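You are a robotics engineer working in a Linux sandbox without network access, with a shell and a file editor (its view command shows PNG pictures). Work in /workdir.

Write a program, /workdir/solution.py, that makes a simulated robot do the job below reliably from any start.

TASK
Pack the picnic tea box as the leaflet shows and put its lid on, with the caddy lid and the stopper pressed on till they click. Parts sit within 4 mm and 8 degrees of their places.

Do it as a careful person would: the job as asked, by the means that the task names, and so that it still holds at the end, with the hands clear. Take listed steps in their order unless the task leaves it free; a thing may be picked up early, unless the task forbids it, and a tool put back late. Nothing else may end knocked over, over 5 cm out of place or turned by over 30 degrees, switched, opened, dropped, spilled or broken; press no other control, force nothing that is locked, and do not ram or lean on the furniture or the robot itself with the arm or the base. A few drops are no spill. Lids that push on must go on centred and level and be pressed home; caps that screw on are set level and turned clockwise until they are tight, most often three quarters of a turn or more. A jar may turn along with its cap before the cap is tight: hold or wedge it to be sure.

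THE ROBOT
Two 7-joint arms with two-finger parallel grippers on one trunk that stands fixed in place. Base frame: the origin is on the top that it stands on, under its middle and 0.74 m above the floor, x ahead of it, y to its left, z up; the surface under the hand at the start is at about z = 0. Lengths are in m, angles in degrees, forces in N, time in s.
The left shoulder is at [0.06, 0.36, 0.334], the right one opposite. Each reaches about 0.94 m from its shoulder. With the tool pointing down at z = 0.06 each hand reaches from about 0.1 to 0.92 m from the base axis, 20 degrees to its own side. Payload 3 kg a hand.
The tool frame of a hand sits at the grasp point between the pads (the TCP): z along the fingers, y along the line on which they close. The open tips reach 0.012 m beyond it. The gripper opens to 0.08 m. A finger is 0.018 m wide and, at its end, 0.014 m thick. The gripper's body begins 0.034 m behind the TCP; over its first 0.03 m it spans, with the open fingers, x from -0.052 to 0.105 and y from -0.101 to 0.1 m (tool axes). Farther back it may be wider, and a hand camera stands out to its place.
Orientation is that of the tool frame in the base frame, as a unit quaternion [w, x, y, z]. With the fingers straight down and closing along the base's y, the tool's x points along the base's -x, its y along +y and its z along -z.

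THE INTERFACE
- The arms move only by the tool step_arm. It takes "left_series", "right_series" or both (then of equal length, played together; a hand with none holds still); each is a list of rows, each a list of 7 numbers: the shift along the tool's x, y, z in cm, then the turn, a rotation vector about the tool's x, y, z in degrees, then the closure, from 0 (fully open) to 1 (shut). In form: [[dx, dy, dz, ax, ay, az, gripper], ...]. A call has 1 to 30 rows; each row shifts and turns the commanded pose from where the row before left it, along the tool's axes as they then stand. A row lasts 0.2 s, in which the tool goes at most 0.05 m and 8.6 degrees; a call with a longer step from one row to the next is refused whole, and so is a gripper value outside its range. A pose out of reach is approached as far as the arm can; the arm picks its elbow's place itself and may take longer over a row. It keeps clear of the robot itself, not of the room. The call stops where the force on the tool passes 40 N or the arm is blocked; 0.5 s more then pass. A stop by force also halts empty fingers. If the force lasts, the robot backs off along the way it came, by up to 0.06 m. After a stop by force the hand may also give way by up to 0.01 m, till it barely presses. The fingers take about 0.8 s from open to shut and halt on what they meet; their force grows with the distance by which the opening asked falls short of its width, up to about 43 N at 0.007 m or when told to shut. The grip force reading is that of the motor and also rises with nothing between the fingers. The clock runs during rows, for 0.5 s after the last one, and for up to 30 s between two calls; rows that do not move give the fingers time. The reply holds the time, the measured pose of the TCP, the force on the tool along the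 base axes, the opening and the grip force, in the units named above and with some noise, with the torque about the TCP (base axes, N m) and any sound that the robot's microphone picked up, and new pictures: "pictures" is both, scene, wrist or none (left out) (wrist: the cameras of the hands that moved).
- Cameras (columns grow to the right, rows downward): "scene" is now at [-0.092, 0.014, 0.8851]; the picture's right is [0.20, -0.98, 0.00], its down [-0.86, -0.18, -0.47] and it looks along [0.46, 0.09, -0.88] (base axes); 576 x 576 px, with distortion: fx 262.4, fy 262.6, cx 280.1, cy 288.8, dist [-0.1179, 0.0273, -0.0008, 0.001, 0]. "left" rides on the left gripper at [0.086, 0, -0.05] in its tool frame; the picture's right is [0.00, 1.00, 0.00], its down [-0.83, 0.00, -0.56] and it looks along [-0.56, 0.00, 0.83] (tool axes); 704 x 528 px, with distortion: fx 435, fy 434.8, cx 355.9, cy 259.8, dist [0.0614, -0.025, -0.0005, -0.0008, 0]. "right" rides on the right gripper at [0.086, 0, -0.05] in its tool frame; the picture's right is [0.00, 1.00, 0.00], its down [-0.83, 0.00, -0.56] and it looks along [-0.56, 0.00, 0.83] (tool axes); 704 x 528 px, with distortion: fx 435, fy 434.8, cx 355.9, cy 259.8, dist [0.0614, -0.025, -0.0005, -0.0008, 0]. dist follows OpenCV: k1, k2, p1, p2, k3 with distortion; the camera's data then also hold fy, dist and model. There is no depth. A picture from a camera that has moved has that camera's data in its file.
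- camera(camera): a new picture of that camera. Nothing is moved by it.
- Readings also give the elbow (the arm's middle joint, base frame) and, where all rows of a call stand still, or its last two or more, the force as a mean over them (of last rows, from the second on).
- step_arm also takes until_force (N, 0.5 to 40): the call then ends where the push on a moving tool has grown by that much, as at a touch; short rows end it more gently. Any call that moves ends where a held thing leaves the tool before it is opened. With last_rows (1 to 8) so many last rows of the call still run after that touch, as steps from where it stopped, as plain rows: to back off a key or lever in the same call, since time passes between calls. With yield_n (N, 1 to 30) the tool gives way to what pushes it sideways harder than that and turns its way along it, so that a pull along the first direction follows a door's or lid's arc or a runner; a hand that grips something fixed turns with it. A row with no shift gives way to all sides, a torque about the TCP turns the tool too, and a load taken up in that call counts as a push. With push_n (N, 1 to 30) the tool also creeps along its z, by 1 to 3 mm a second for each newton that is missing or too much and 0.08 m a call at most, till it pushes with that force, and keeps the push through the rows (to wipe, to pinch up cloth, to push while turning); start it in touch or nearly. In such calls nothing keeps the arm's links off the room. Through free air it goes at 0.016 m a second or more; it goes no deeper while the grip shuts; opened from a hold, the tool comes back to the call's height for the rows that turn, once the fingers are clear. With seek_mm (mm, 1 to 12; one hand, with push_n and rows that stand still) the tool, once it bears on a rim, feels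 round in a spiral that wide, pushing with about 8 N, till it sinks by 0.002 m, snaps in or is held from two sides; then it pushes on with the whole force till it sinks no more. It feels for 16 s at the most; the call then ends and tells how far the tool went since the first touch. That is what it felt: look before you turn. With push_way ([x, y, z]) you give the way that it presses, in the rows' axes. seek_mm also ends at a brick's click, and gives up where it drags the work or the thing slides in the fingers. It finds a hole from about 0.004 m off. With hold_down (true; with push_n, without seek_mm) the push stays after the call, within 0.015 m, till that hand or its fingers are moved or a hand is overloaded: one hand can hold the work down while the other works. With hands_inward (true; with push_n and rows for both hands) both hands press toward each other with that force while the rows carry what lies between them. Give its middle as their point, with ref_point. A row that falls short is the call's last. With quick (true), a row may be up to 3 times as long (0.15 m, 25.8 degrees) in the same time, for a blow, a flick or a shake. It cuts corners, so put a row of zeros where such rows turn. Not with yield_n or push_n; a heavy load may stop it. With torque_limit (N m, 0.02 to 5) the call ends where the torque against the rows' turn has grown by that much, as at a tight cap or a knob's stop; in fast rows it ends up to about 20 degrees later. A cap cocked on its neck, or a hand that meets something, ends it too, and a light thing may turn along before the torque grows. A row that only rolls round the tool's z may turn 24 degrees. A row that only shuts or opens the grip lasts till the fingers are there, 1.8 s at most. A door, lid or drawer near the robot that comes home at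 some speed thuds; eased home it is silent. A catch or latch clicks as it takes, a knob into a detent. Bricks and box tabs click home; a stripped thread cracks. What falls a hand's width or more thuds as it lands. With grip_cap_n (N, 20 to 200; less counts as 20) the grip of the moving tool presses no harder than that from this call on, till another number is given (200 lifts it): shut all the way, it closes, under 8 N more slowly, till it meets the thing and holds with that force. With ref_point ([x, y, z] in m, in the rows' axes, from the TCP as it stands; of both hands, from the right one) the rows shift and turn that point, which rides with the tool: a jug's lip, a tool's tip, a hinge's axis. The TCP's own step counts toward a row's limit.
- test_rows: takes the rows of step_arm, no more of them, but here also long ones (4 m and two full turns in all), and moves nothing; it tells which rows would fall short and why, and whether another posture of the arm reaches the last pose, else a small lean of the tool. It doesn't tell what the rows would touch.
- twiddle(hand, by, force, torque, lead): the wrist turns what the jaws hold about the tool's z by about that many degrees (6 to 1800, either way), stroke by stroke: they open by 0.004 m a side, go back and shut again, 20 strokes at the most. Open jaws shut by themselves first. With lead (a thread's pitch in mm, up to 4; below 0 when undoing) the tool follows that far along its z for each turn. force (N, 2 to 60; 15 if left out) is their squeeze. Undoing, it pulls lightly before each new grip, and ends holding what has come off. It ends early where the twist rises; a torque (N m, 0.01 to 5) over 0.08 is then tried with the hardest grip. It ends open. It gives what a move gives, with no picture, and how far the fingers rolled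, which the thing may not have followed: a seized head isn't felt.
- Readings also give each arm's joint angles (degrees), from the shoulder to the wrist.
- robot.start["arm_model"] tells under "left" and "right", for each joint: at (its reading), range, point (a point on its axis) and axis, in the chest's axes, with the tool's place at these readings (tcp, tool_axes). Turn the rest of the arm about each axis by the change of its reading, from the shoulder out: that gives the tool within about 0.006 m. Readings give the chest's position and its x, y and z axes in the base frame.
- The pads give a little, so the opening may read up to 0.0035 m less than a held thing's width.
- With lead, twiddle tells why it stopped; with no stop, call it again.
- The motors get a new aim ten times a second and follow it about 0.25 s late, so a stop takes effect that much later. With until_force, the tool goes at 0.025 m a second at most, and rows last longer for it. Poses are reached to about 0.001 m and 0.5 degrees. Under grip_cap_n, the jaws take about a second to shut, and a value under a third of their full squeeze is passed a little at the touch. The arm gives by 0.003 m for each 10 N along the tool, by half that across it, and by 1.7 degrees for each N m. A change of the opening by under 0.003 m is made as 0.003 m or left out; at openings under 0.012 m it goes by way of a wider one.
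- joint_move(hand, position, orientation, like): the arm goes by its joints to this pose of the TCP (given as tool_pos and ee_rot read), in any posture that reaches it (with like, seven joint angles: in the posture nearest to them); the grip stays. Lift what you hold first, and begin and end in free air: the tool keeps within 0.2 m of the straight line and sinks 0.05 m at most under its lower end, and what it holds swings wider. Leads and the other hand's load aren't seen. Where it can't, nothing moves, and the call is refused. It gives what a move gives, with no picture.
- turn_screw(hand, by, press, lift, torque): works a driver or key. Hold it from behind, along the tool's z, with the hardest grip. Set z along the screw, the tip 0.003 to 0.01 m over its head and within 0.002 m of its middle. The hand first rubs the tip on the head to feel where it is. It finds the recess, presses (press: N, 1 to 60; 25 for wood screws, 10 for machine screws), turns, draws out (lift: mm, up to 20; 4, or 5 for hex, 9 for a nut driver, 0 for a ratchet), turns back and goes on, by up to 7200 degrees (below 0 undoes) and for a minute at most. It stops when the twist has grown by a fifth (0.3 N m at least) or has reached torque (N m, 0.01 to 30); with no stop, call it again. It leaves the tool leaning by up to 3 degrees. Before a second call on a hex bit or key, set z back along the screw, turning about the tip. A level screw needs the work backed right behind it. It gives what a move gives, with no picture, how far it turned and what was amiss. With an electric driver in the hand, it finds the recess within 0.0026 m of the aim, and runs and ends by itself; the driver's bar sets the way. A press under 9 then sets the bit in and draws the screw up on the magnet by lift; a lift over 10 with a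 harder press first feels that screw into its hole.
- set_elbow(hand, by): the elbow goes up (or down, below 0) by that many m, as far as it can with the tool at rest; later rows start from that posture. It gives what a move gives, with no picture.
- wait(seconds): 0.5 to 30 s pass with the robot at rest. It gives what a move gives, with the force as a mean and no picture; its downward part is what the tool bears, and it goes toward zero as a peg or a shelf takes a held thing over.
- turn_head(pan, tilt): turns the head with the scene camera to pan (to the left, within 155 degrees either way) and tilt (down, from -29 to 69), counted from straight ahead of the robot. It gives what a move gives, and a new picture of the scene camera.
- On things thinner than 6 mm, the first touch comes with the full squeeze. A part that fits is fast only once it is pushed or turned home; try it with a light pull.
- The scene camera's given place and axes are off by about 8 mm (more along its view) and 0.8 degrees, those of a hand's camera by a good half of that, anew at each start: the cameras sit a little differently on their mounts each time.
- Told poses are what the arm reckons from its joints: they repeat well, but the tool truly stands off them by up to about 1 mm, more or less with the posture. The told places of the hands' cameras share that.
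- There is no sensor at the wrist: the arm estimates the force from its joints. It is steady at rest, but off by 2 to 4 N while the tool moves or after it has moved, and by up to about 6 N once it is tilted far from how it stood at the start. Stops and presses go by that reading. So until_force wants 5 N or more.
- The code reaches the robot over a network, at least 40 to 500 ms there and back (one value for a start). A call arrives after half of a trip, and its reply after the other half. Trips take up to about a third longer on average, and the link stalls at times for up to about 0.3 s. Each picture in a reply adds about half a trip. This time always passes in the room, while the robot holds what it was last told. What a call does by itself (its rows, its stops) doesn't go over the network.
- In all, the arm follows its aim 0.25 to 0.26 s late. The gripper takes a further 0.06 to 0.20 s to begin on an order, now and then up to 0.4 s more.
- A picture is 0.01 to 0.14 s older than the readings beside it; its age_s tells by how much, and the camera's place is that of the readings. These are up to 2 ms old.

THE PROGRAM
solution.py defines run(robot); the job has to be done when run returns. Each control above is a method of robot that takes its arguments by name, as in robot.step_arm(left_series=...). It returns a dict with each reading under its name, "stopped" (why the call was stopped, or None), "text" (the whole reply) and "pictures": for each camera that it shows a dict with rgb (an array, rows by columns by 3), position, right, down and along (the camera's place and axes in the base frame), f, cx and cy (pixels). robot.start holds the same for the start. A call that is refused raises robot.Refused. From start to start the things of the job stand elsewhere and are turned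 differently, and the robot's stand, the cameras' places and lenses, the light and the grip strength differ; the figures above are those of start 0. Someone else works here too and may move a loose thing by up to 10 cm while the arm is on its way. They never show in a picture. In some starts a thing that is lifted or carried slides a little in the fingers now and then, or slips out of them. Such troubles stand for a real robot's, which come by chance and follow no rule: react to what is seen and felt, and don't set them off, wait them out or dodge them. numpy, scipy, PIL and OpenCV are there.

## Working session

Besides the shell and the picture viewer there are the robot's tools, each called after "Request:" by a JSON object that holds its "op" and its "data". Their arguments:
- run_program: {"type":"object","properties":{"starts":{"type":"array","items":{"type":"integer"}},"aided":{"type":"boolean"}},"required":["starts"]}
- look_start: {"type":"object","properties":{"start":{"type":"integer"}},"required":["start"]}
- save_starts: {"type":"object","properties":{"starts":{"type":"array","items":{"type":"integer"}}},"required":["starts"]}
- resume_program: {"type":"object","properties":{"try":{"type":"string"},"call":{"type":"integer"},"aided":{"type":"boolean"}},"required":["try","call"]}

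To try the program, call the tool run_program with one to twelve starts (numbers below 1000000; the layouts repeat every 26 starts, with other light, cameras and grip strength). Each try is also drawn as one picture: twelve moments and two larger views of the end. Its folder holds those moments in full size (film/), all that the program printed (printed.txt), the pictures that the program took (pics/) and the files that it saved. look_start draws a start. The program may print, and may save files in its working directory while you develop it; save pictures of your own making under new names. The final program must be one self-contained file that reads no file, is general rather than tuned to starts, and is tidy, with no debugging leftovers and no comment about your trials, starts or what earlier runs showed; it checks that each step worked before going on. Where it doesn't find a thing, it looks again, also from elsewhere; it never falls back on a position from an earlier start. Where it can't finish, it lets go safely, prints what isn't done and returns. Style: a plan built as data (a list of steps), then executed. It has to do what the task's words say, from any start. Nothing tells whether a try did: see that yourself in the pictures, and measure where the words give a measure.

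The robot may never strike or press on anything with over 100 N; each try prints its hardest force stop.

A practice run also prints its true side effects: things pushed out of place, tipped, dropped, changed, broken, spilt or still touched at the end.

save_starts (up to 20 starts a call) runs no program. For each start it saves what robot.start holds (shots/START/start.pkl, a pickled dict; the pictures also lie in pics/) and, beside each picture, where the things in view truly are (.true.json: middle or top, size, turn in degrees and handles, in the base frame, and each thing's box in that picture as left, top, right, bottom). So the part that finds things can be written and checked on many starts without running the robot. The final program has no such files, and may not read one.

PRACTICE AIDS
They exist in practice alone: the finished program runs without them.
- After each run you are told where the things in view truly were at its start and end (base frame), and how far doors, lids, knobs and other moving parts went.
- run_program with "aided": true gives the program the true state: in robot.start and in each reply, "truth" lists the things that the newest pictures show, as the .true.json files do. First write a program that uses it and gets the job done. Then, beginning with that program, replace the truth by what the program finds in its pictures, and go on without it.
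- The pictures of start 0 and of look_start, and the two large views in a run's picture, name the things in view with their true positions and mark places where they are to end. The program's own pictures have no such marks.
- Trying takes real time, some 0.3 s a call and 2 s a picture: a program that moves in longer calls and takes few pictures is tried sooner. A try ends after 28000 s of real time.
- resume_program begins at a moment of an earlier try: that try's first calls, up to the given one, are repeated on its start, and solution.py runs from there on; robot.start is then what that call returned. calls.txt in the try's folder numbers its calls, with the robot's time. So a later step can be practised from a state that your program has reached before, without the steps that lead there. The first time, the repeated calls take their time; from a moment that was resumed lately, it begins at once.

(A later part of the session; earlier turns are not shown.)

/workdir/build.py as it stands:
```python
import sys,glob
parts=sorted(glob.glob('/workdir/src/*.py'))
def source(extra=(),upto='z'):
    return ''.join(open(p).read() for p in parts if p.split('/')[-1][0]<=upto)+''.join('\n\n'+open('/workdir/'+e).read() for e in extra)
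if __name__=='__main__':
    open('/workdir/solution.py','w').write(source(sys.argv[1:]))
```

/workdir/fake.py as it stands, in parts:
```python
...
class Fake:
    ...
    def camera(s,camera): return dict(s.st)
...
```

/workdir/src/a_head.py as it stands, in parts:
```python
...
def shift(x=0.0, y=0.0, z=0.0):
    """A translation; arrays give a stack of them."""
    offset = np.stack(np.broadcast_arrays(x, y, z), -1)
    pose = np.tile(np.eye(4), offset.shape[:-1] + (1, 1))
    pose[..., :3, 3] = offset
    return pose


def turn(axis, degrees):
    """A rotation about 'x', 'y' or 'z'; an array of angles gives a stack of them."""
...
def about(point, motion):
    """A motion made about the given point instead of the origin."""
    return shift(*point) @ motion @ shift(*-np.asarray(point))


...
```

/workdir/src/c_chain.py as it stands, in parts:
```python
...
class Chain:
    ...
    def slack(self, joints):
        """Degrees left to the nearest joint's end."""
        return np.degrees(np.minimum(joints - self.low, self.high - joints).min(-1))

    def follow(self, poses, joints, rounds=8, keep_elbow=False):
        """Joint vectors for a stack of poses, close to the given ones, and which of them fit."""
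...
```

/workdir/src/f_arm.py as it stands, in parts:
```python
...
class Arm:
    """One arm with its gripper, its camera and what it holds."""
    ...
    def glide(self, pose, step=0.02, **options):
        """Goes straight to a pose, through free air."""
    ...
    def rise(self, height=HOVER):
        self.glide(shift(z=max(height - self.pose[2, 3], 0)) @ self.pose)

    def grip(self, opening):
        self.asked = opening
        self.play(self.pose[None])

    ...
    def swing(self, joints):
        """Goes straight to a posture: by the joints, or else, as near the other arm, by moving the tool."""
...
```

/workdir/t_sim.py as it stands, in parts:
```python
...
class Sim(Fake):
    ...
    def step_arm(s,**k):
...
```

Request:
{"op": "run_program", "data": {"starts": [128,129,130,131,132,133,134,135,136,137,138,139]}}

```text
start 128: the program ran to its end; ended at 741 s after 359 calls; force stops 0; side effects: none; picture: runs/038_start128/film.png
truly, at the start (base frame, m): picnic tea box middle [0.387, 0.159, 0.046], turned 13.0 degrees; picnic tea bowl middle [0.166, 0.114, 0.029], turned 107.0 degrees; red tea caddy middle [0.267, -0.353, 0.022], turned 65.0 degrees; brown whisk tube middle [0.486, -0.129, 0.029], turned -135.0 degrees; picnic whisk middle [0.29, -0.241, 0.037], turned -34.0 degrees; blue sweet flask middle [0.152, -0.208, 0.028], turned 178.0 degrees; inner tea tray middle [0.554, 0.438, 0.019], turned 92.0 degrees; tea scoop case middle [0.508, -0.286, 0.008], turned -11.0 degrees; tea box lid middle [0.287, 0.449, 0.017], turned 88.0 degrees; red caddy lid middle [0.196, -0.06, 0.009], turned 144.0 degrees; straw stopper middle [0.386, -0.105, 0.009], turned 173.0 degrees; tea box leaflet middle [0.687, 0.031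, 0.133], turned -90.0 degrees
truly, at the end (base frame, m): picnic tea box middle [0.387, 0.158, 0.046], turned 12.0 degrees; inner tea tray middle [0.387, 0.158, 0.105], turned -168.0 degrees; tea box lid middle [0.386, 0.158, 0.135], turned 12.0 degrees

start 129: the program ran to its end; ended at 661 s after 336 calls; force stops 0; side effects: none; picture: runs/038_start129/film.png
truly, at the start (base frame, m): picnic tea box middle [0.467, 0.013, 0.046], turned 79.0 degrees; picnic tea bowl middle [0.13, -0.157, 0.029], turned 170.0 degrees; red tea caddy middle [0.192, -0.005, 0.022], turned 106.0 degrees; brown whisk tube middle [0.291, 0.149, 0.029], turned 177.0 degrees; picnic whisk middle [0.268, 0.002, 0.037], turned -107.0 degrees; blue sweet flask middle [0.251, -0.344, 0.028], turned 79.0 degrees; inner tea tray middle [0.542, 0.356, 0.019], turned -81.0 degrees; tea scoop case middle [0.355, -0.145, 0.008], turned 13.0 degrees; tea box lid middle [0.224, 0.3, 0.017], turned 86.0 degrees; red caddy lid middle [0.292, -0.464, 0.009], turned 39.0 degrees; straw stopper middle [0.384, -0.3, 0.009], turned 13.0 degrees; tea box leaflet middle [0.667, -0.067, 0.133], turned -90.0 degrees
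truly, at the end (base frame, m): picnic tea box middle [0.467, 0.013, 0.046], turned 79.0 degrees; inner tea tray middle [0.466, 0.013, 0.105], turned 79.0 degrees; tea box lid middle [0.467, 0.014, 0.135], turned 79.0 degrees

start 130: the program ran to its end; ended at 942 s after 474 calls; force stops 0; side effects: none; picture: runs/038_start130/film.png
truly, at the start (base frame, m): picnic tea box middle [0.32, 0.133, 0.046], turned 106.0 degrees; picnic tea bowl middle [0.306, -0.082, 0.029], turned 32.0 degrees; red tea caddy middle [0.179, -0.15, 0.022], turned 147.0 degrees; brown whisk tube middle [0.427, -0.174, 0.029], turned 147.0 degrees; picnic whisk middle [0.198, -0.02, 0.037], turned 169.0 degrees; blue sweet flask middle [0.166, -0.241, 0.028], turned -4.0 degrees; inner tea tray middle [0.558, 0.387, 0.019], turned 8.0 degrees; tea scoop case middle [0.497, -0.035, 0.008], turned 80.0 degrees; tea box lid middle [0.248, 0.424, 0.017], turned 60.0 degrees; red caddy lid middle [0.546, -0.277, 0.009], turned -68.0 degrees; straw stopper middle [0.238, -0.358, 0.009], turned -152.0 degrees; tea box leaflet middle [0.65, 0.059, 0.133], turned -90.0 degrees
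truly, at the end (base frame, m): picnic tea box middle [0.322, 0.135, 0.046], turned 105.0 degrees; inner tea tray middle [0.322, 0.134, 0.105], turned -74.0 degrees; tea box lid middle [0.322, 0.134, 0.135], turned -74.0 degrees
the caddy is not where it was
the lid does not go into its place

start 131: the program ran to its end; ended at 698 s after 346 calls; force stops 0; side effects: none; picture: runs/038_start131/film.png
truly, at the start (base frame, m): picnic tea box middle [0.365, -0.058, 0.046], turned -95.0 degrees; picnic tea bowl middle [0.197, -0.183, 0.029], turned -77.0 degrees; red tea caddy middle [0.29, -0.611, 0.022], turned 149.0 degrees; brown whisk tube middle [0.344, -0.345, 0.029], turned 96.0 degrees; picnic whisk middle [0.485, -0.031, 0.037], turned 177.0 degrees; blue sweet flask middle [0.34, -0.266, 0.028], turned 137.0 degrees; inner tea tray middle [0.417, 0.194, 0.019], turned 35.0 degrees; tea scoop case middle [0.513, -0.441, 0.008], turned -77.0 degrees; tea box lid middle [0.13, 0.177, 0.017], turned 24.0 degrees; red caddy lid middle [0.356, -0.431, 0.009], turned -2.0 degrees; straw stopper middle [0.526, -0.227, 0.009], turned -41.0 degrees; tea box leaflet middle [0.678, -0.177, 0.133], turned -92.0 degrees
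truly, at the end (base frame, m): picnic tea box middle [0.365, -0.055, 0.046], turned -95.0 degrees; inner tea tray middle [0.364, -0.055, 0.105], turned 85.0 degrees; tea box lid middle [0.365, -0.055, 0.135], turned -95.0 degrees

start 132: the program ran to its end; ended at 2404 s after 901 calls; force stops 0; side effects: cb stopper on the floor; picture: runs/038_start132/film.png
truly, at the start (base frame, m): picnic tea box middle [0.349, 0.092, 0.046], turned -89.0 degrees; picnic tea bowl middle [0.08, 0.14, 0.029], turned 176.0 degrees; red tea caddy middle [0.474, -0.209, 0.022], turned 102.0 degrees; brown whisk tube middle [0.219, 0.151, 0.029], turned 123.0 degrees; picnic whisk middle [0.525, -0.124, 0.037], turned 94.0 degrees; blue sweet flask middle [0.225, -0.061, 0.028], turned 171.0 degrees; inner tea tray middle [0.595, 0.483, 0.019], turned 26.0 degrees; tea scoop case middle [0.386, -0.119, 0.008], turned 108.0 degrees; tea box lid middle [0.261, 0.388, 0.017], turned -8.0 degrees; red caddy lid middle [0.336, -0.318, 0.009], turned 10.0 degrees; straw stopper middle [0.496, 0.086, 0.009], turned -156.0 degrees; tea box leaflet middle [0.638, 0.122, 0.133], turned -91.0 degrees
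truly, at the end (base frame, m): picnic tea box middle [0.347, 0.093, 0.046], turned -90.0 degrees; picnic tea bowl middle [0.348, 0.132, 0.036], turned 57.0 degrees; red tea caddy middle [0.347, 0.133, 0.044], turned 147.0 degrees; brown whisk tube middle [0.378, 0.035, 0.036], turned 4.0 degrees; picnic whisk middle [0.378, 0.035, 0.048], turned 109.0 degrees; blue sweet flask middle [0.317, 0.035, 0.035], turned -144.0 degrees; inner tea tray middle [0.595, 0.483, 0.019], turned 26.0 degrees; tea scoop case middle [0.386, -0.119, 0.008], turned 108.0 degrees; tea box lid middle [0.261, 0.388, 0.017], turned -8.0 degrees; red caddy lid middle [0.347, 0.133, 0.066], turned 102.0 degrees; straw stopper middle [0.388, -0.349, -0.731], turned 172.0 degrees
the stopper slipped out of the fingers
the stopper is nowhere to be seen
the stopper is nowhere to be seen
the stopper is nowhere to be seen
the stopper is nowhere to be seen
the stopper is nowhere to be seen
the stopper is nowhere to be seen
the stopper is nowhere to be seen
the stopper is nowhere to be seen
no hand can get at the stopper
the stopper is nowhere to be seen
the stopper is nowhere to be seen
the stopper is nowhere to be seen
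the stopper is nowhere to be seen
the stopper is nowhere to be seen
not done: putting the stopper in its place
not done: putting the tray in its place
not done: putting the scoop case in its place
not done: putting the lid in its place

start 133: the program ran to its end; ended at 880 s after 398 calls; force stops 0; side effects: none; picture: runs/038_start133/film.png
truly, at the start (base frame, m): picnic tea box middle [0.228, -0.071, 0.046], turned 171.0 degrees; picnic tea bowl middle [0.42, -0.262, 0.029], turned -66.0 degrees; red tea caddy middle [0.481, -0.547, 0.022], turned 57.0 degrees; brown whisk tube middle [0.23, -0.282, 0.029], turned 53.0 degrees; picnic whisk middle [0.497, -0.049, 0.037], turned 173.0 degrees; blue sweet flask middle [0.232, -0.187, 0.028], turned 82.0 degrees; inner tea tray middle [0.531, 0.171, 0.019], turned 173.0 degrees; tea scoop case middle [0.256, -0.44, 0.008], turned 179.0 degrees; tea box lid middle [0.182, 0.207, 0.017], turned -170.0 degrees; straw stopper middle [0.504, -0.144, 0.009], turned -46.0 degrees; tea box leaflet middle [0.659, -0.161, 0.133], turned -89.0 degrees
truly, at the end (base frame, m): picnic tea box middle [0.227, -0.07, 0.046], turned 170.0 degrees; inner tea tray middle [0.228, -0.07, 0.105], turned 171.0 degrees; tea box lid middle [0.227, -0.069, 0.135], turned 171.0 degrees

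start 134: the program ran to its end; ended at 788 s after 353 calls; force stops 0; side effects: none; picture: runs/038_start134/film.png
truly, at the start (base frame, m): picnic tea box middle [0.447, 0.101, 0.046], turned 65.0 degrees; picnic tea bowl middle [0.221, -0.055, 0.029], turned -19.0 degrees; red tea caddy middle [0.275, 0.118, 0.022], turned 117.0 degrees; brown whisk tube middle [0.092, -0.138, 0.029], turned -15.0 degrees; picnic whisk middle [0.269, -0.361, 0.037], turned 154.0 degrees; blue sweet flask middle [0.202, -0.249, 0.028], turned 174.0 degrees; inner tea tray middle [0.555, 0.438, 0.019], turned 81.0 degrees; tea scoop case middle [0.449, -0.166, 0.008], turned 93.0 degrees; tea box lid middle [0.256, 0.367, 0.017], turned -170.0 degrees; red caddy lid middle [0.309, -0.202, 0.009], turned 17.0 degrees; straw stopper middle [0.324, -0.058, 0.009], turned 4.0 degrees; tea box leaflet middle [0.689, 0.05, 0.133], turned -90.0 degrees
truly, at the end (base frame, m): picnic tea box middle [0.448, 0.099, 0.046], turned 65.0 degrees; inner tea tray middle [0.447, 0.099, 0.105], turned -116.0 degrees; tea box lid middle [0.448, 0.099, 0.135], turned 65.0 degrees

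start 135: the program ran to its end; ended at 932 s after 452 calls; force stops 0; side effects: none; picture: runs/038_start135/film.png
truly, at the start (base frame, m): picnic tea box middle [0.327, -0.163, 0.046], turned -1.0 degrees; picnic tea bowl middle [0.266, -0.325, 0.029], turned 67.0 degrees; red tea caddy middle [0.48, -0.365, 0.022], turned -16.0 degrees; brown whisk tube middle [0.505, -0.201, 0.029], turned 152.0 degrees; blue sweet flask middle [0.396, -0.381, 0.028], turned -61.0 degrees; inner tea tray middle [0.486, 0.05, 0.019], turned -104.0 degrees; tea scoop case middle [0.482, -0.496, 0.008], turned 100.0 degrees; tea box lid middle [0.208, 0.084, 0.017], turned 75.0 degrees; red caddy lid middle [0.279, -0.637, 0.009], turned -127.0 degrees; straw stopper middle [0.39, -0.664, 0.009], turned -159.0 degrees; tea box leaflet middle [0.669, -0.301, 0.133], turned -90.0 degrees
truly, at the end (base frame, m): picnic tea box middle [0.327, -0.164, 0.046], turned -1.0 degrees; inner tea tray middle [0.327, -0.164, 0.105], turned 179.0 degrees; tea scoop case middle [0.327, -0.164, 0.103], turned 179.0 degrees; tea box lid middle [0.327, -0.165, 0.135], turned -1.0 degrees
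the caddy is not where it was
the scoop case slipped out of the fingers

start 136: the program ran to its end; ended at 742 s after 378 calls; force stops 0; side effects: none; picture: runs/038_start136/film.png
truly, at the start (base frame, m): picnic tea box middle [0.426, 0.109, 0.046], turned -74.0 degrees; picnic tea bowl middle [0.311, -0.096, 0.029], turned 11.0 degrees; red tea caddy middle [0.334, -0.387, 0.022], turned -88.0 degrees; brown whisk tube middle [0.417, -0.209, 0.029], turned -110.0 degrees; picnic whisk middle [0.327, -0.216, 0.037], turned 110.0 degrees; blue sweet flask middle [0.271, 0.022, 0.028], turned 40.0 degrees; inner tea tray middle [0.446, 0.381, 0.019], turned -109.0 degrees; tea scoop case middle [0.482, -0.077, 0.008], turned -177.0 degrees; tea box lid middle [0.237, 0.318, 0.017], turned -86.0 degrees; red caddy lid middle [0.166, -0.094, 0.009], turned 38.0 degrees; straw stopper middle [0.457, -0.295, 0.009], turned 8.0 degrees; tea box leaflet middle [0.689, 0.05, 0.133], turned -90.0 degrees
truly, at the end (base frame, m): picnic tea box middle [0.425, 0.107, 0.046], turned -74.0 degrees; inner tea tray middle [0.425, 0.108, 0.105], turned -74.0 degrees; tea box lid middle [0.425, 0.107, 0.135], turned -74.0 degrees
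the tray is not where it was

start 137: the program ran to its end; ended at 922 s after 405 calls; force stops 0; side effects: none; picture: runs/038_start137/film.png
truly, at the start (base frame, m): picnic tea box middle [0.381, -0.231, 0.046], turned 14.0 degrees; picnic tea bowl middle [0.293, -0.428, 0.029], turned 1.0 degrees; red tea caddy middle [0.542, -0.517, 0.022], turned -112.0 degrees; brown whisk tube middle [0.168, -0.221, 0.029], turned -148.0 degrees; picnic whisk middle [0.492, -0.426, 0.037], turned -84.0 degrees; blue sweet flask middle [0.428, -0.473, 0.028], turned 56.0 degrees; inner tea tray middle [0.384, 0.141, 0.019], turned 95.0 degrees; tea scoop case middle [0.227, -0.705, 0.008], turned -23.0 degrees; tea box lid middle [0.186, 0.029, 0.017], turned 70.0 degrees; tea box leaflet middle [0.669, -0.236, 0.133], turned -92.0 degrees
truly, at the end (base frame, m): picnic tea box middle [0.382, -0.231, 0.046], turned 14.0 degrees; inner tea tray middle [0.382, -0.232, 0.105], turned 14.0 degrees; tea scoop case middle [0.382, -0.231, 0.103], turned 14.0 degrees; tea box lid middle [0.382, -0.232, 0.135], turned 13.0 degrees
the flask is not where it was

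start 138: the program ran to its end; ended at 801 s after 393 calls; force stops 0; side effects: none; picture: runs/038_start138/film.png
truly, at the start (base frame, m): picnic tea box middle [0.282, 0.209, 0.046], turned 101.0 degrees; picnic tea bowl middle [0.351, -0.054, 0.029], turned 108.0 degrees; red tea caddy middle [0.23, -0.303, 0.022], turned -132.0 degrees; brown whisk tube middle [0.489, 0.035, 0.029], turned -76.0 degrees; picnic whisk middle [0.251, 0.03, 0.037], turned 121.0 degrees; blue sweet flask middle [0.244, -0.127, 0.028], turned -167.0 degrees; inner tea tray middle [0.5, 0.501, 0.019], turned -60.0 degrees; tea scoop case middle [0.432, 0.277, 0.008], turned -82.0 degrees; tea box lid middle [0.255, 0.47, 0.017], turned -111.0 degrees; red caddy lid middle [0.475, -0.126, 0.009], turned -157.0 degrees; straw stopper middle [0.344, -0.327, 0.009], turned -59.0 degrees; tea box leaflet middle [0.654, 0.125, 0.133], turned -91.0 degrees
truly, at the end (base frame, m): picnic tea box middle [0.286, 0.208, 0.046], turned 100.0 degrees; inner tea tray middle [0.285, 0.207, 0.105], turned -80.0 degrees; tea box lid middle [0.286, 0.207, 0.135], turned 100.0 degrees
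the caddy does not sit properly

start 139: the program ran to its end; ended at 693 s after 363 calls; force stops 0; side effects: none; picture: runs/038_start139/film.png
truly, at the start (base frame, m): picnic tea box middle [0.375, -0.066, 0.046], turned 175.0 degrees; picnic tea bowl middle [0.276, -0.239, 0.029], turned 16.0 degrees; red tea caddy middle [0.462, -0.195, 0.022], turned -67.0 degrees; brown whisk tube middle [0.532, -0.09, 0.029], turned 173.0 degrees; picnic whisk middle [0.288, -0.466, 0.037], turned -3.0 degrees; blue sweet flask middle [0.432, -0.454, 0.028], turned 6.0 degrees; inner tea tray middle [0.514, 0.217, 0.019], turned 50.0 degrees; tea scoop case middle [0.536, -0.367, 0.008], turned 106.0 degrees; tea box lid middle [0.186, 0.179, 0.017], turned 159.0 degrees; red caddy lid middle [0.312, -0.355, 0.009], turned -73.0 degrees; straw stopper middle [0.407, -0.547, 0.009], turned -33.0 degrees; tea box leaflet middle [0.689, -0.15, 0.133], turned -90.0 degrees
truly, at the end (base frame, m): picnic tea box middle [0.374, -0.064, 0.046], turned 175.0 degrees; picnic tea bowl middle [0.416, -0.068, 0.036], turned -110.0 degrees; red tea caddy middle [0.414, -0.067, 0.044], turned -57.0 degrees; brown whisk tube middle [0.314, -0.089, 0.036], turned 123.0 degrees; picnic whisk middle [0.315, -0.089, 0.048], turned 67.0 degrees; blue sweet flask middle [0.318, -0.029, 0.035], turned -134.0 degrees; inner tea tray middle [0.375, -0.064, 0.105], turned -5.0 degrees; tea scoop case middle [0.376, -0.064, 0.103], turned 175.0 degrees; tea box lid middle [0.376, -0.065, 0.135], turned 175.0 degrees; red caddy lid middle [0.414, -0.067, 0.066], turned -77.0 degrees
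the caddy lid is not where it was
```

```bash
cd /workdir; OMP_NUM_THREADS=1 timeout 570 python ver.py 38 128:0.387,0.159,13 129:0.467,0.013,79 130:0.32,0.133,106 131:0.365,-0.058,-95 133:0.228,-0.071,171 134:0.447,0.101,65 & OMP_NUM_THREADS=1 timeout 570 python ver.py 38 135:0.327,-0.163,-1 136:0.426,0.109,-74 137:0.381,-0.231,14 138:0.282,0.209,101 139:0.375,-0.066,175; wait; ls runs/038_start132; sed -n 195,300p runs/038_start132/calls.txt | paste - - - -
```

```text
135 | call 355 bol 1.4(0.91) cad 0.8(0.73) tue 0.6(0.81) whk 1.3(0.68) flk 2.0(0.63) str 2.3(0.84) | call 428 sce 0.5(0.68)
128 | call 278 bol 0.8(0.91) cad 1.2(0.83) tue 2.0(0.73) whk 2.3(0.64) flk 1.5(0.81) str 0.8(0.94) | call 335 sce 0.6(0.71)
136 | call 285 bol 0.7(0.91) cad 0.3(0.77) tue 0.8(0.84) whk 1.4(0.75) flk 0.8(0.73) str 0.2(0.83) | call 345 sce 0.0(0.62)
129 | call 263 bol 1.3(0.90) cad 1.4(0.64) tue 1.2(0.90) whk 1.1(0.70) flk 2.5(0.75) str 1.5(0.94) | call 308 sce 1.7(0.61)
137 | call 325 bol 1.0(0.83) cad 2.8(0.63) tue 1.8(0.82) whk 3.2(0.70) flk 1.3(0.61) str 1.4(0.88) | call 380 sce 1.1(0.65)
130 | call 351 bol 1.5(0.90) cad 1.3(0.82) tue 0.8(0.79) whk 0.6(0.69) flk 1.6(0.86) str 0.5(0.95) | call 450 sce 2.5(0.62)
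138 | call 296 bol 1.9(0.92) cad 1.1(0.67) tue 0.6(0.96) whk 0.3(0.74) flk 2.6(0.84) str 1.8(0.96) | call 367 sce 0.7(0.69)
131 | call 265 bol 1.6(0.87) cad 0.8(0.70) tue 0.2(0.87) whk 1.1(0.65) flk 2.6(0.48) str 2.3(0.95) | call 318 sce 0.6(0.64)
139 | call 287 bol 0.6(0.81) cad 0.7(0.76) tue 1.2(0.71) whk 1.9(0.62) flk 1.4(0.66) str 0.9(0.90) | call 335 sce 1.8(0.68)
133 | call 317 bol 1.2(0.92) cad 0.8(0.82) tue 0.9(0.86) whk 0.6(0.77) flk 2.7(0.77) str 1.2(0.96) | call 364 sce 1.8(0.72)
134 | call 281 bol 2.0(0.83) cad 1.2(0.64) tue 1.2(0.70) whk 1.9(0.66) flk 0.9(0.79) str 0.6(0.95) | call 326 sce 1.4(0.71)
calls.txt
film
film.png
pics
printed.txt
solution.py
195 448.3 s camera	196 450.5 s step_arm	197 451.7 s step_arm	198 453.1 s step_arm
199 455.2 s step_arm	200 457.0 s joint_move	201 458.3 s wait	202 458.6 s camera
203 460.5 s step_arm	204 466.1 s step_arm	205 470.3 s step_arm	206 471.5 s step_arm
207 473.1 s step_arm	208 475.1 s step_arm	209 476.5 s joint_move	210 477.8 s wait
211 478.0 s camera	212 485.8 s joint_move	213 488.7 s joint_move	214 491.6 s joint_move
215 495.8 s joint_move	216 498.7 s joint_move	217 502.2 s joint_move	218 504.1 s joint_move
219 505.3 s step_arm	220 506.6 s wait	221 506.8 s camera	222 509.6 s step_arm
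223 510.9 s wait	224 511.2 s camera	225 513.6 s step_arm	226 515.0 s step_arm
227 516.6 s step_arm	228 519.3 s step_arm	229 522.9 s joint_move	230 524.4 s joint_move
231 526.8 s joint_move	232 528.1 s wait	233 528.4 s camera	234 535.7 s joint_move
235 537.3 s joint_move	236 538.6 s wait	237 538.9 s camera	238 541.9 s joint_move
239 543.1 s wait	240 543.4 s camera	241 546.2 s joint_move	242 549.4 s joint_move
243 552.1 s joint_move	244 555.3 s joint_move	245 557.6 s joint_move	246 560.6 s joint_move
247 562.0 s wait	248 562.3 s camera	249 564.5 s joint_move	250 565.8 s wait
251 566.0 s camera	252 583.7 s joint_move	253 585.0 s wait	254 585.2 s camera
255 588.4 s joint_move	256 589.7 s wait	257 590.0 s camera	258 593.1 s joint_move
259 595.9 s joint_move	260 598.6 s joint_move	261 602.5 s joint_move	262 605.1 s joint_move
263 608.5 s joint_move	264 610.9 s joint_move	265 612.1 s wait	266 612.6 s camera
267 615.5 s joint_move	268 616.8 s wait	269 617.1 s camera	270 620.3 s joint_move
271 621.6 s wait	272 621.9 s camera	273 625.0 s joint_move	274 626.3 s wait
275 626.5 s camera	276 656.1 s joint_move	277 658.1 s joint_move	278 659.3 s wait
279 659.6 s camera	280 666.6 s joint_move	281 668.4 s joint_move	282 669.6 s wait
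283 669.9 s camera	284 673.0 s joint_move	285 674.4 s wait	286 674.6 s camera
287 677.4 s joint_move	288 680.1 s joint_move	289 682.6 s joint_move	290 685.1 s joint_move
291 687.4 s joint_move	292 689.8 s joint_move	293 691.1 s wait	294 691.4 s camera
295 693.8 s joint_move	296 695.0 s wait	297 695.3 s camera	298 714.1 s joint_move
299 715.4 s wait	300 715.6 s camera		
```

View /workdir/runs/038_start132/film.png

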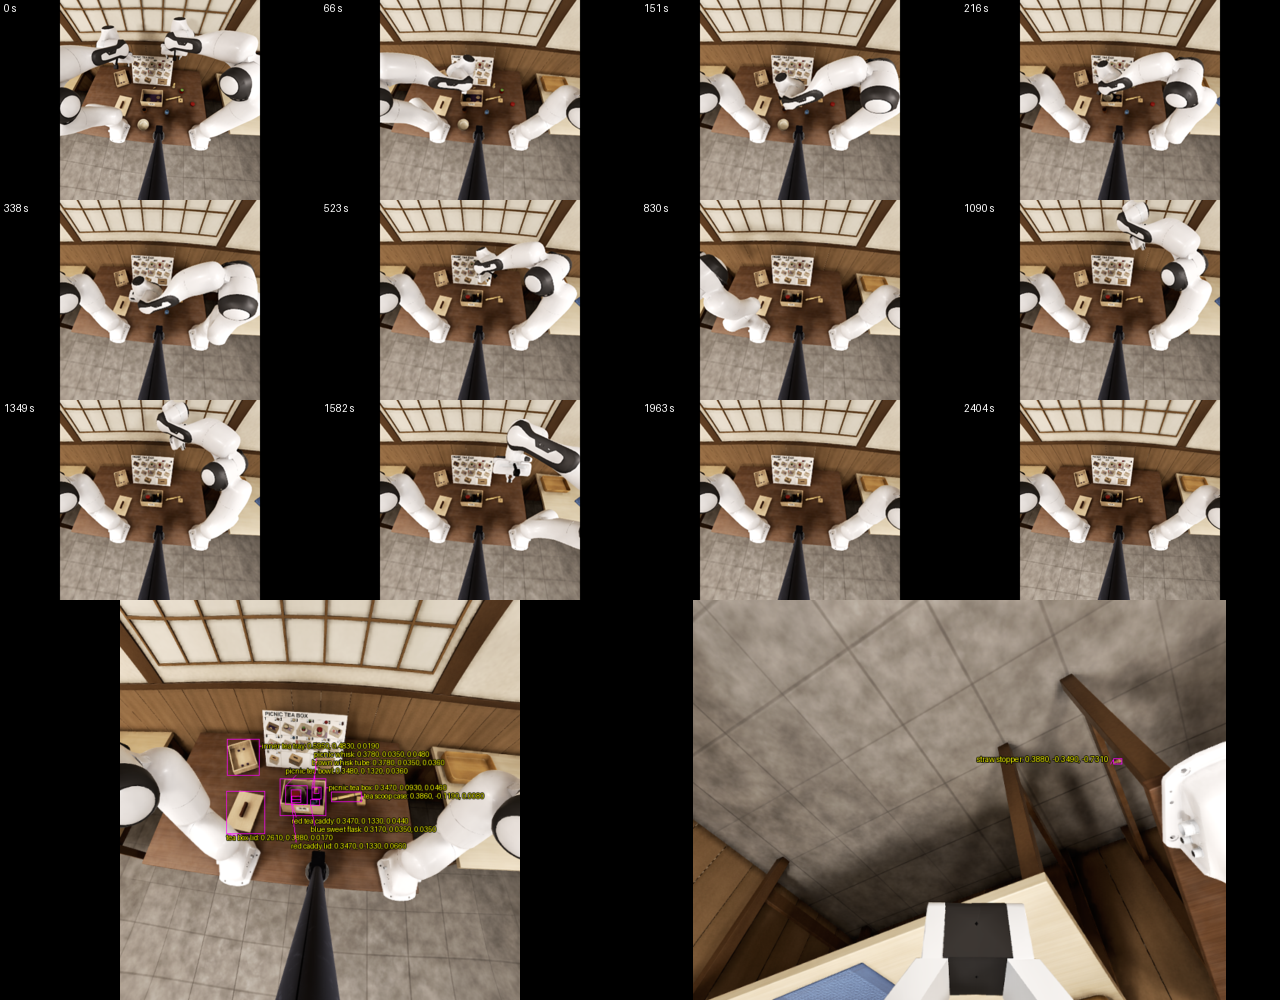

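```bash
cd /workdir; python - <<'E'
import cv2,numpy as np,glob
d='runs/038_start132'
files=[f for f in sorted(glob.glob(d+'/pics/*.png'),key=lambda f:int(f.split('/')[-1].split('_')[0])) if '/000_' not in f]
calls=[int(l.split()[0]) for l in open(d+'/calls.txt') if l.split()[-1]=='camera']
print(len(files),len(calls))
sel=[(c,f) for c,f in zip(calls,files) if 221<=c<=252][:6]
im=[]
for c,f in sel:
    i=cv2.resize(cv2.imread(f),(528,396)); cv2.putText(i,'%d %s'%(c,f.split('/')[-1]),(5,22),0,0.7,(0,255,255),2); im.append(i)
cv2.imwrite('tmp/m132.png',np.vstack([np.hstack(im[:3]),np.hstack(im[3:])]))
E
ls runs/038_start132/film
```

```text
195 195
00_0s.png
01_66s.png
02_151s.png
03_216s.png
04_338s.png
05_523s.png
06_830s.png
07_1090s.png
08_1349s.png
09_1582s.png
10_1963s.png
11_2404s.png
```

View /workdir/tmp/m132.png

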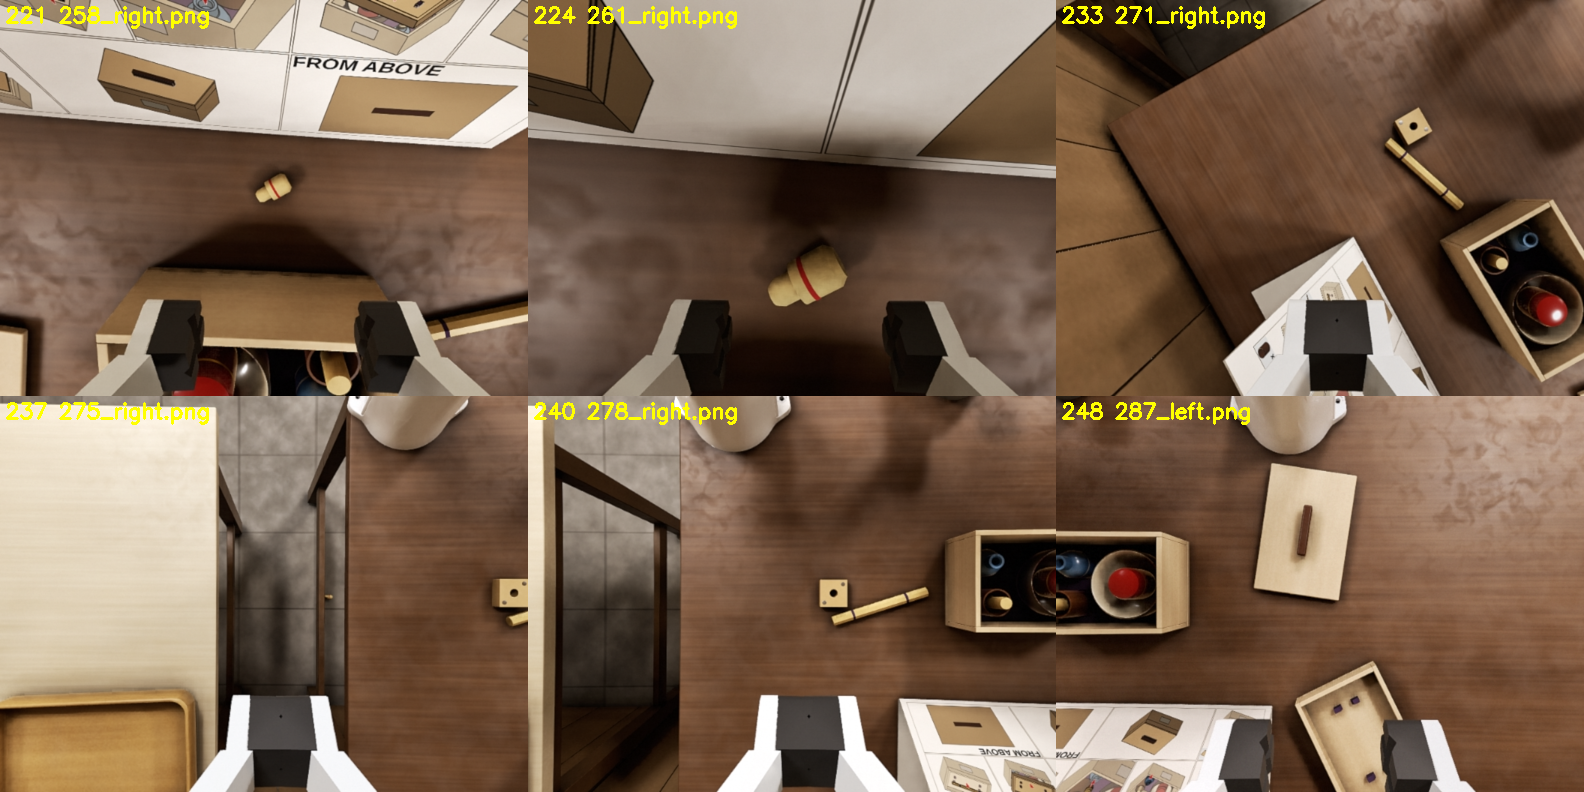

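View /workdir/tmp/v_128.png

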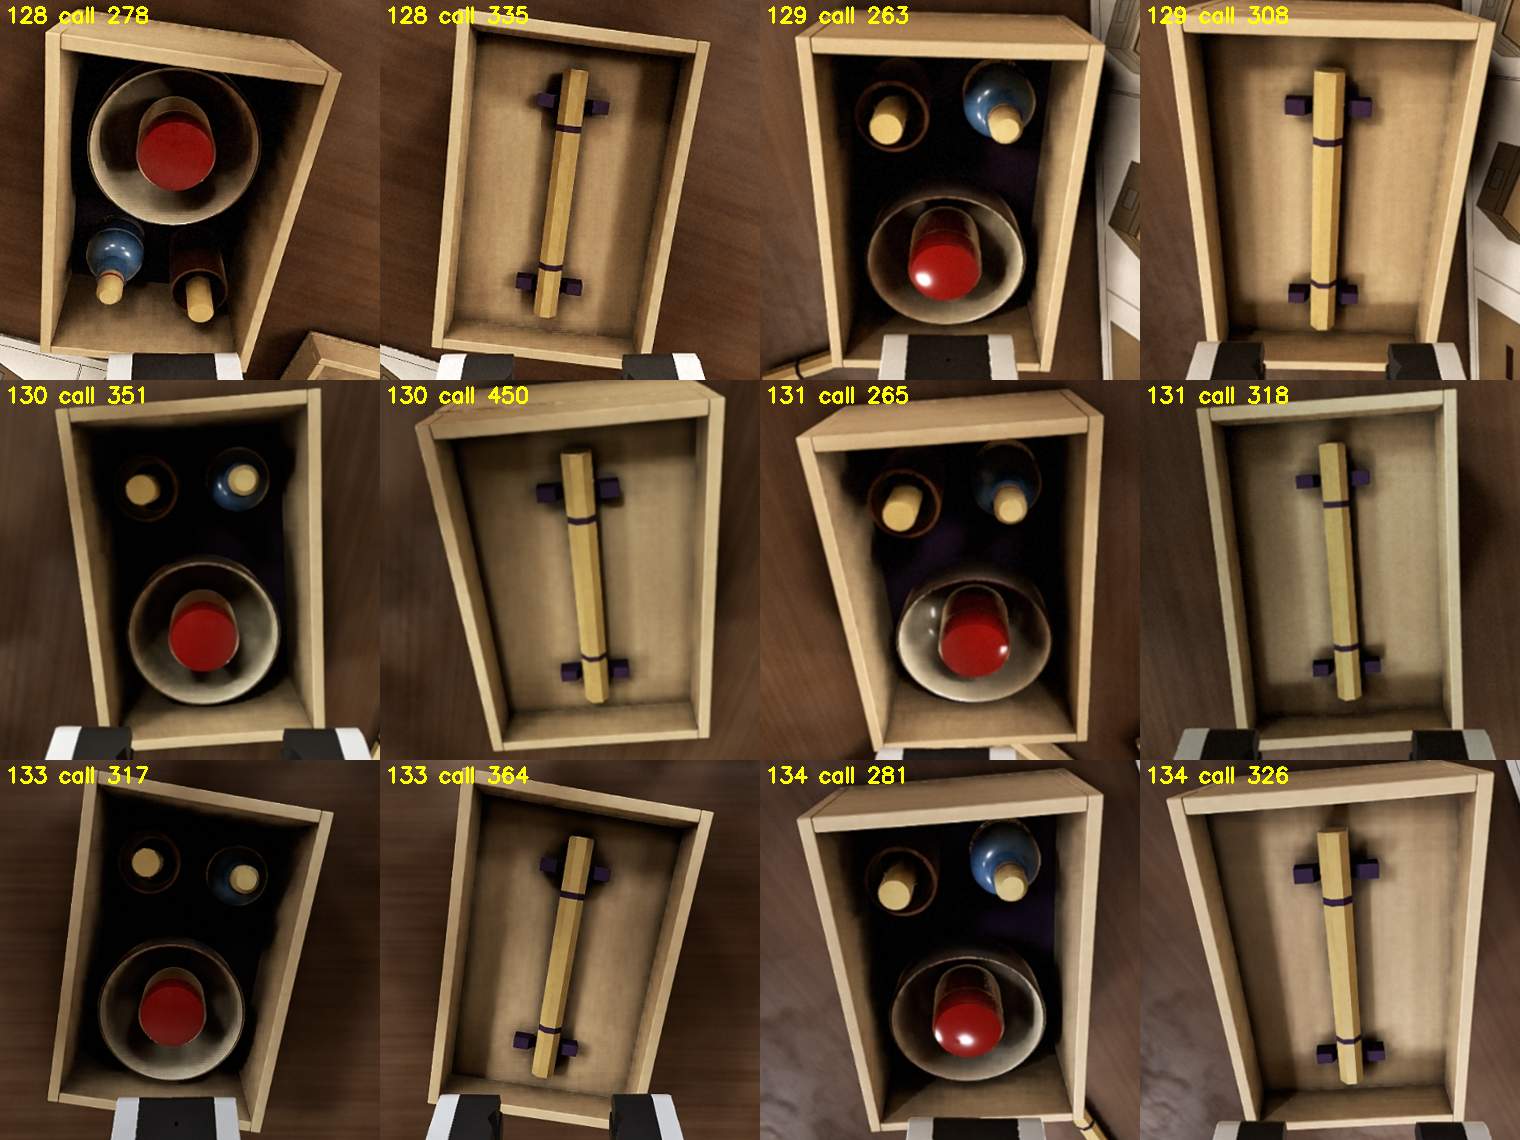

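View /workdir/tmp/v_135.png

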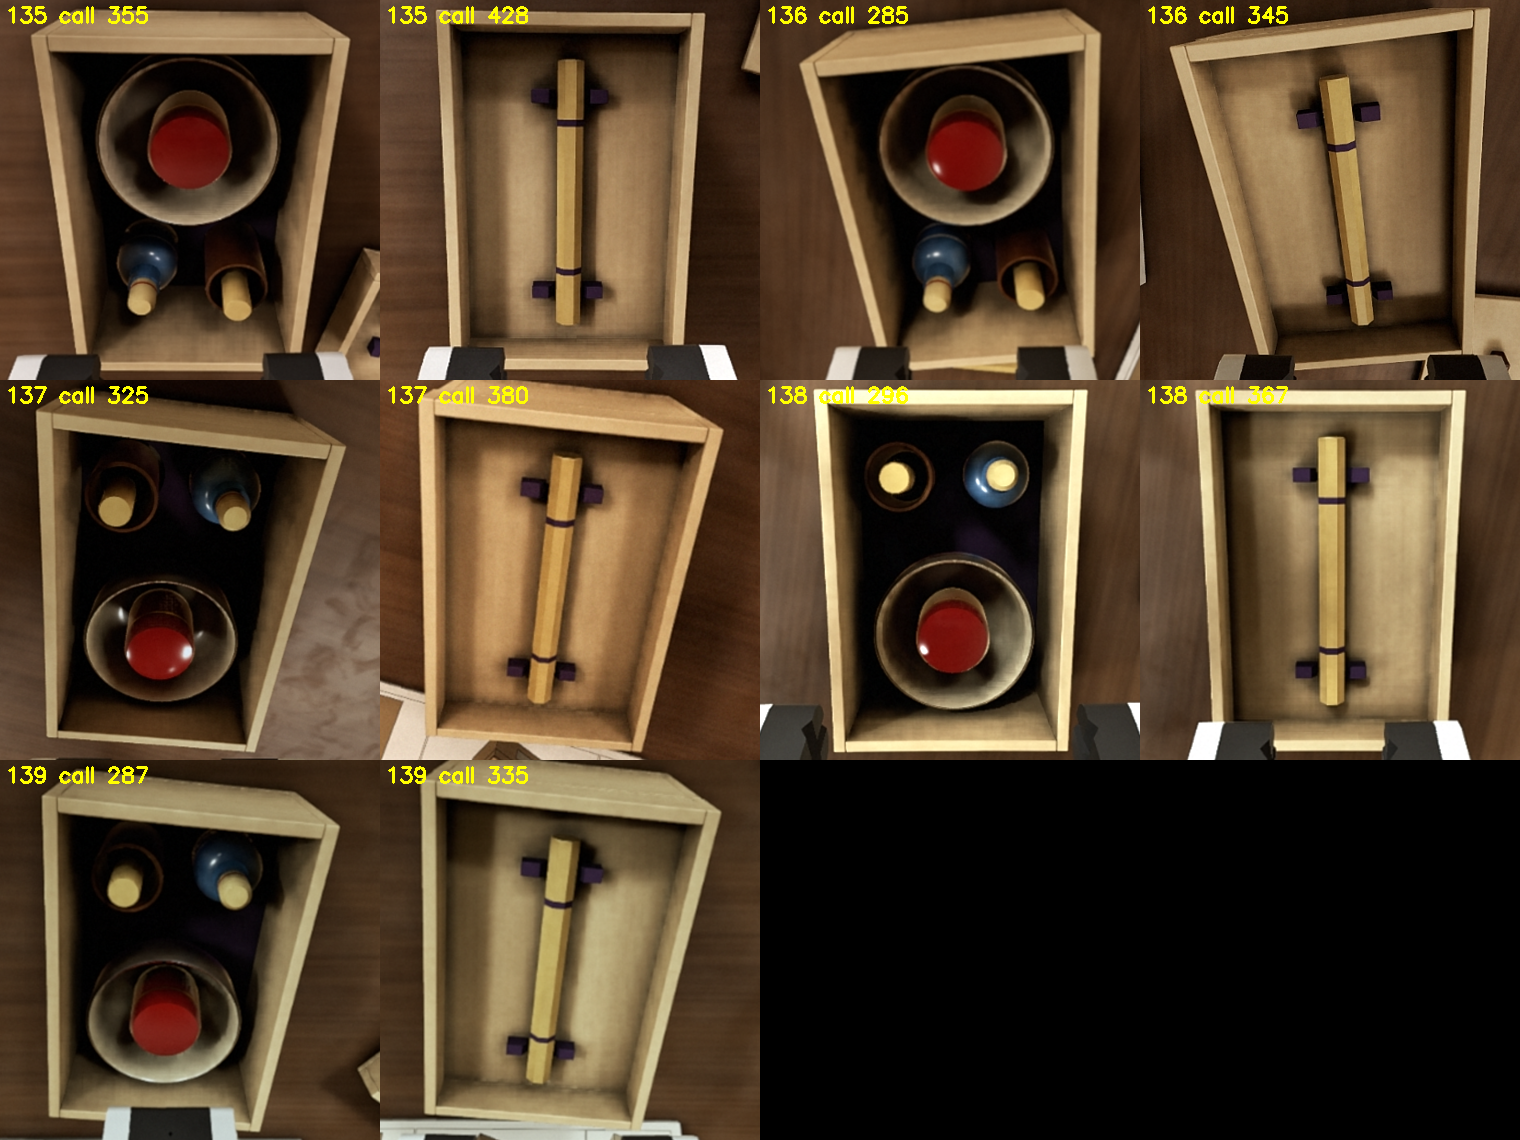

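```bash
cd /workdir; cat > solution.py <<'E'
import numpy as np
def run(robot):
    def show(tag,r):
        t=[x for x in r.get('truth',[]) if 'stopper' in str(x.get('name'))] if isinstance(r.get('truth'),list) else r.get('truth')
        print(tag,np.round(r['right_tool_pos'],4),'w',r['right_grip_width'],'F',r['right_grasp_force'],r['stopped'],t)
    show('start',robot.start)
    show('shut',robot.step_arm(right_series=[[0,0,0,0,0,0,1]],pictures='wrist'))
    show('up',robot.step_arm(right_series=[[0,0,-0.4,0,0,0,1]]*3,pictures='wrist'))
    for k in range(3): show('up',robot.step_arm(right_series=[[0,0,-2,0,0,0,1]]*2,pictures='wrist'))
E
```

```text
(no output)
```

Request:
{"op": "resume_program", "data": {"try": "038_start132", "call": 225, "aided": true}}

```text
start 132: the program ran to its end; ended at 522 s after 5 calls; force stops 0; side effects: cb stopper is still touched; picture: runs/039_start132/film.png
truly, at the start (base frame, m): picnic tea box middle [0.349, 0.092, 0.046], turned -89.0 degrees; picnic tea bowl middle [0.08, 0.14, 0.029], turned 176.0 degrees; red tea caddy middle [0.474, -0.209, 0.022], turned 102.0 degrees; brown whisk tube middle [0.219, 0.151, 0.029], turned 123.0 degrees; picnic whisk middle [0.525, -0.124, 0.037], turned 94.0 degrees; blue sweet flask middle [0.225, -0.061, 0.028], turned 171.0 degrees; inner tea tray middle [0.595, 0.483, 0.019], turned 26.0 degrees; tea scoop case middle [0.386, -0.119, 0.008], turned 108.0 degrees; tea box lid middle [0.261, 0.388, 0.017], turned -8.0 degrees; red caddy lid middle [0.336, -0.318, 0.009], turned 10.0 degrees; straw stopper middle [0.496, 0.086, 0.009], turned -156.0 degrees; tea box leaflet middle [0.638, 0.122, 0.133], turned -91.0 degrees
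truly, at the end (base frame, m): picnic tea box middle [0.342, 0.092, 0.046], turned -90.0 degrees; picnic tea bowl middle [0.343, 0.132, 0.036], turned 57.0 degrees; red tea caddy middle [0.342, 0.132, 0.044], turned 147.0 degrees; brown whisk tube middle [0.372, 0.035, 0.036], turned 4.0 degrees; picnic whisk middle [0.373, 0.035, 0.048], turned 109.0 degrees; blue sweet flask middle [0.312, 0.035, 0.035], turned -145.0 degrees; inner tea tray middle [0.595, 0.483, 0.019], turned 26.0 degrees; tea scoop case middle [0.386, -0.119, 0.008], turned 108.0 degrees; tea box lid middle [0.261, 0.388, 0.017], turned -8.0 degrees; red caddy lid middle [0.342, 0.132, 0.066], turned 102.0 degrees; straw stopper middle [0.451, 0.086, 0.133], turned -39.0 degrees; tea box leaflet middle [0.638, 0.122, 0.133], turned -91.0 degrees
start [0.4962 0.0861 0.0151] w 0.0459 F 0.1 None [{'name': 'straw stopper', 'centre': [0.496, 0.086, 0.009], 'size': [0.017, 0.017, 0.029], 'yaw': -156.0, 'tilt': 90, 'foot_top_z': [0.0, 0.017]}]
shut [0.4961 0.086  0.0151] w 0.0282 F 34.3 None [{'name': 'straw stopper', 'centre': [0.496, 0.086, 0.009], 'size': [0.017, 0.017, 0.029], 'yaw': -49.0, 'tilt': 90, 'foot_top_z': [0.0, 0.017]}]
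up [0.4927 0.0853 0.0265] w 0.0282 F 33.4 None [{'name': 'straw stopper', 'centre': [0.493, 0.086, 0.02], 'size': [0.017, 0.017, 0.029], 'yaw': -41.0, 'tilt': 90, 'foot_top_z': [0.011, 0.029]}]
up [0.4783 0.0853 0.0642] w 0.0282 F 33.8 None [{'name': 'straw stopper', 'centre': [0.478, 0.086, 0.058], 'size': [0.017, 0.017, 0.029], 'yaw': -42.0, 'tilt': 90, 'foot_top_z': [0.049, 0.066]}]
up [0.4654 0.0845 0.1023] w 0.0282 F 33.6 None [{'name': 'straw stopper', 'centre': [0.465, 0.085, 0.096], 'size': [0.017, 0.017, 0.029], 'yaw': -41.0, 'tilt': 91, 'foot_top_z': [0.087, 0.105]}]
up [0.4511 0.0851 0.1398] w 0.0282 F 34.1 None [{'name': 'straw stopper', 'centre': [0.451, 0.086, 0.133], 'size': [0.017, 0.017, 0.029], 'yaw': -38.0, 'tilt': 91, 'foot_top_z': [0.125, 0.142]}]
```

```bash
cd /workdir; cp bak/final_v24.py solution.py
```

```text
(no output)
```

```bash
cd /workdir; cat > dev_p132.py <<'E'
def run(robot):
    arm=Arm(robot,'right',[])
    def show(tag):
        r=robot.camera(camera='right'); t=[(x['centre'],x['yaw'],x.get('tilt')) for x in r.get('truth',[]) if 'stopper' in x['name']]
        print(tag,np.round(arm.pose[:3,3],4),'w',arm.opening,t)
    arm.asked=0.046
    OFF
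    arm.grip(0.0); print('w',arm.opening)
    arm.glide(shift(z=0.012)@arm.pose,0.004); print('w',arm.opening)
    arm.rise(); show('risen')
E
python - <<'E'
import build
open('solution.py','w').write(build.source(['dev_p132.py']).replace('    OFF\n',''))
E
```

```text
(no output)
```

Request:
{"op": "resume_program", "data": {"try": "038_start132", "call": 225, "aided": true}}

```text
start 132: the program ran to its end; ended at 520 s after 4 calls; force stops 0; side effects: cb stopper is still touched; picture: runs/040_start132/film.png
truly, at the start (base frame, m): picnic tea box middle [0.349, 0.092, 0.046], turned -89.0 degrees; picnic tea bowl middle [0.08, 0.14, 0.029], turned 176.0 degrees; red tea caddy middle [0.474, -0.209, 0.022], turned 102.0 degrees; brown whisk tube middle [0.219, 0.151, 0.029], turned 123.0 degrees; picnic whisk middle [0.525, -0.124, 0.037], turned 94.0 degrees; blue sweet flask middle [0.225, -0.061, 0.028], turned 171.0 degrees; inner tea tray middle [0.595, 0.483, 0.019], turned 26.0 degrees; tea scoop case middle [0.386, -0.119, 0.008], turned 108.0 degrees; tea box lid middle [0.261, 0.388, 0.017], turned -8.0 degrees; red caddy lid middle [0.336, -0.318, 0.009], turned 10.0 degrees; straw stopper middle [0.496, 0.086, 0.009], turned -156.0 degrees; tea box leaflet middle [0.638, 0.122, 0.133], turned -91.0 degrees
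truly, at the end (base frame, m): picnic tea box middle [0.347, 0.093, 0.046], turned -90.0 degrees; picnic tea bowl middle [0.348, 0.132, 0.036], turned 57.0 degrees; red tea caddy middle [0.347, 0.133, 0.044], turned 147.0 degrees; brown whisk tube middle [0.378, 0.035, 0.036], turned 4.0 degrees; picnic whisk middle [0.378, 0.035, 0.048], turned 109.0 degrees; blue sweet flask middle [0.317, 0.035, 0.035], turned -144.0 degrees; inner tea tray middle [0.595, 0.483, 0.019], turned 26.0 degrees; tea scoop case middle [0.386, -0.119, 0.008], turned 108.0 degrees; tea box lid middle [0.261, 0.388, 0.017], turned -8.0 degrees; red caddy lid middle [0.347, 0.133, 0.066], turned 102.0 degrees; straw stopper middle [0.497, 0.087, 0.193], turned -48.0 degrees; tea box leaflet middle [0.638, 0.122, 0.133], turned -91.0 degrees
w 0.0282
w 0.0282
risen [0.497 0.086 0.2  ] w 0.0282 [([0.497, 0.087, 0.193], -46.0, 90)]
```

```bash
cd /workdir; cp bak/final_v24.py solution.py
```

```text
(no output)
```

```bash
cd /workdir; cat > dev_p132.py <<'E'
def run(robot):
    arm=Arm(robot,'right',[])
    arm.asked=0.046
    arm.grip(0.0); arm.glide(shift(z=0.012)@arm.pose,0.004); arm.rise(); home=arm.joints; pose=arm.pose
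    for dx,dy,yaw in ((0,-0.33,0),(-0.05,-0.35,30),(-0.1,-0.4,-30),(0,-0.3,60)):
        goal=about(pose[:3,3]+[dx,dy,0],turn('z',yaw))@shift(dx,dy,0)@pose
        q,f=arm.chain.follow(goal[None],home[None],20)
        if not f[0] or arm.chain.slack(q[0])<2: print('skip'); continue
        for joints in (q[0],home):
            arm.swing(joints); print(np.round(arm.pose[:3,3],3),'w',arm.opening)
E
python - <<'E'
import build
open('solution.py','w').write(build.source(['dev_p132.py']))
E
```

```text
(no output)
```

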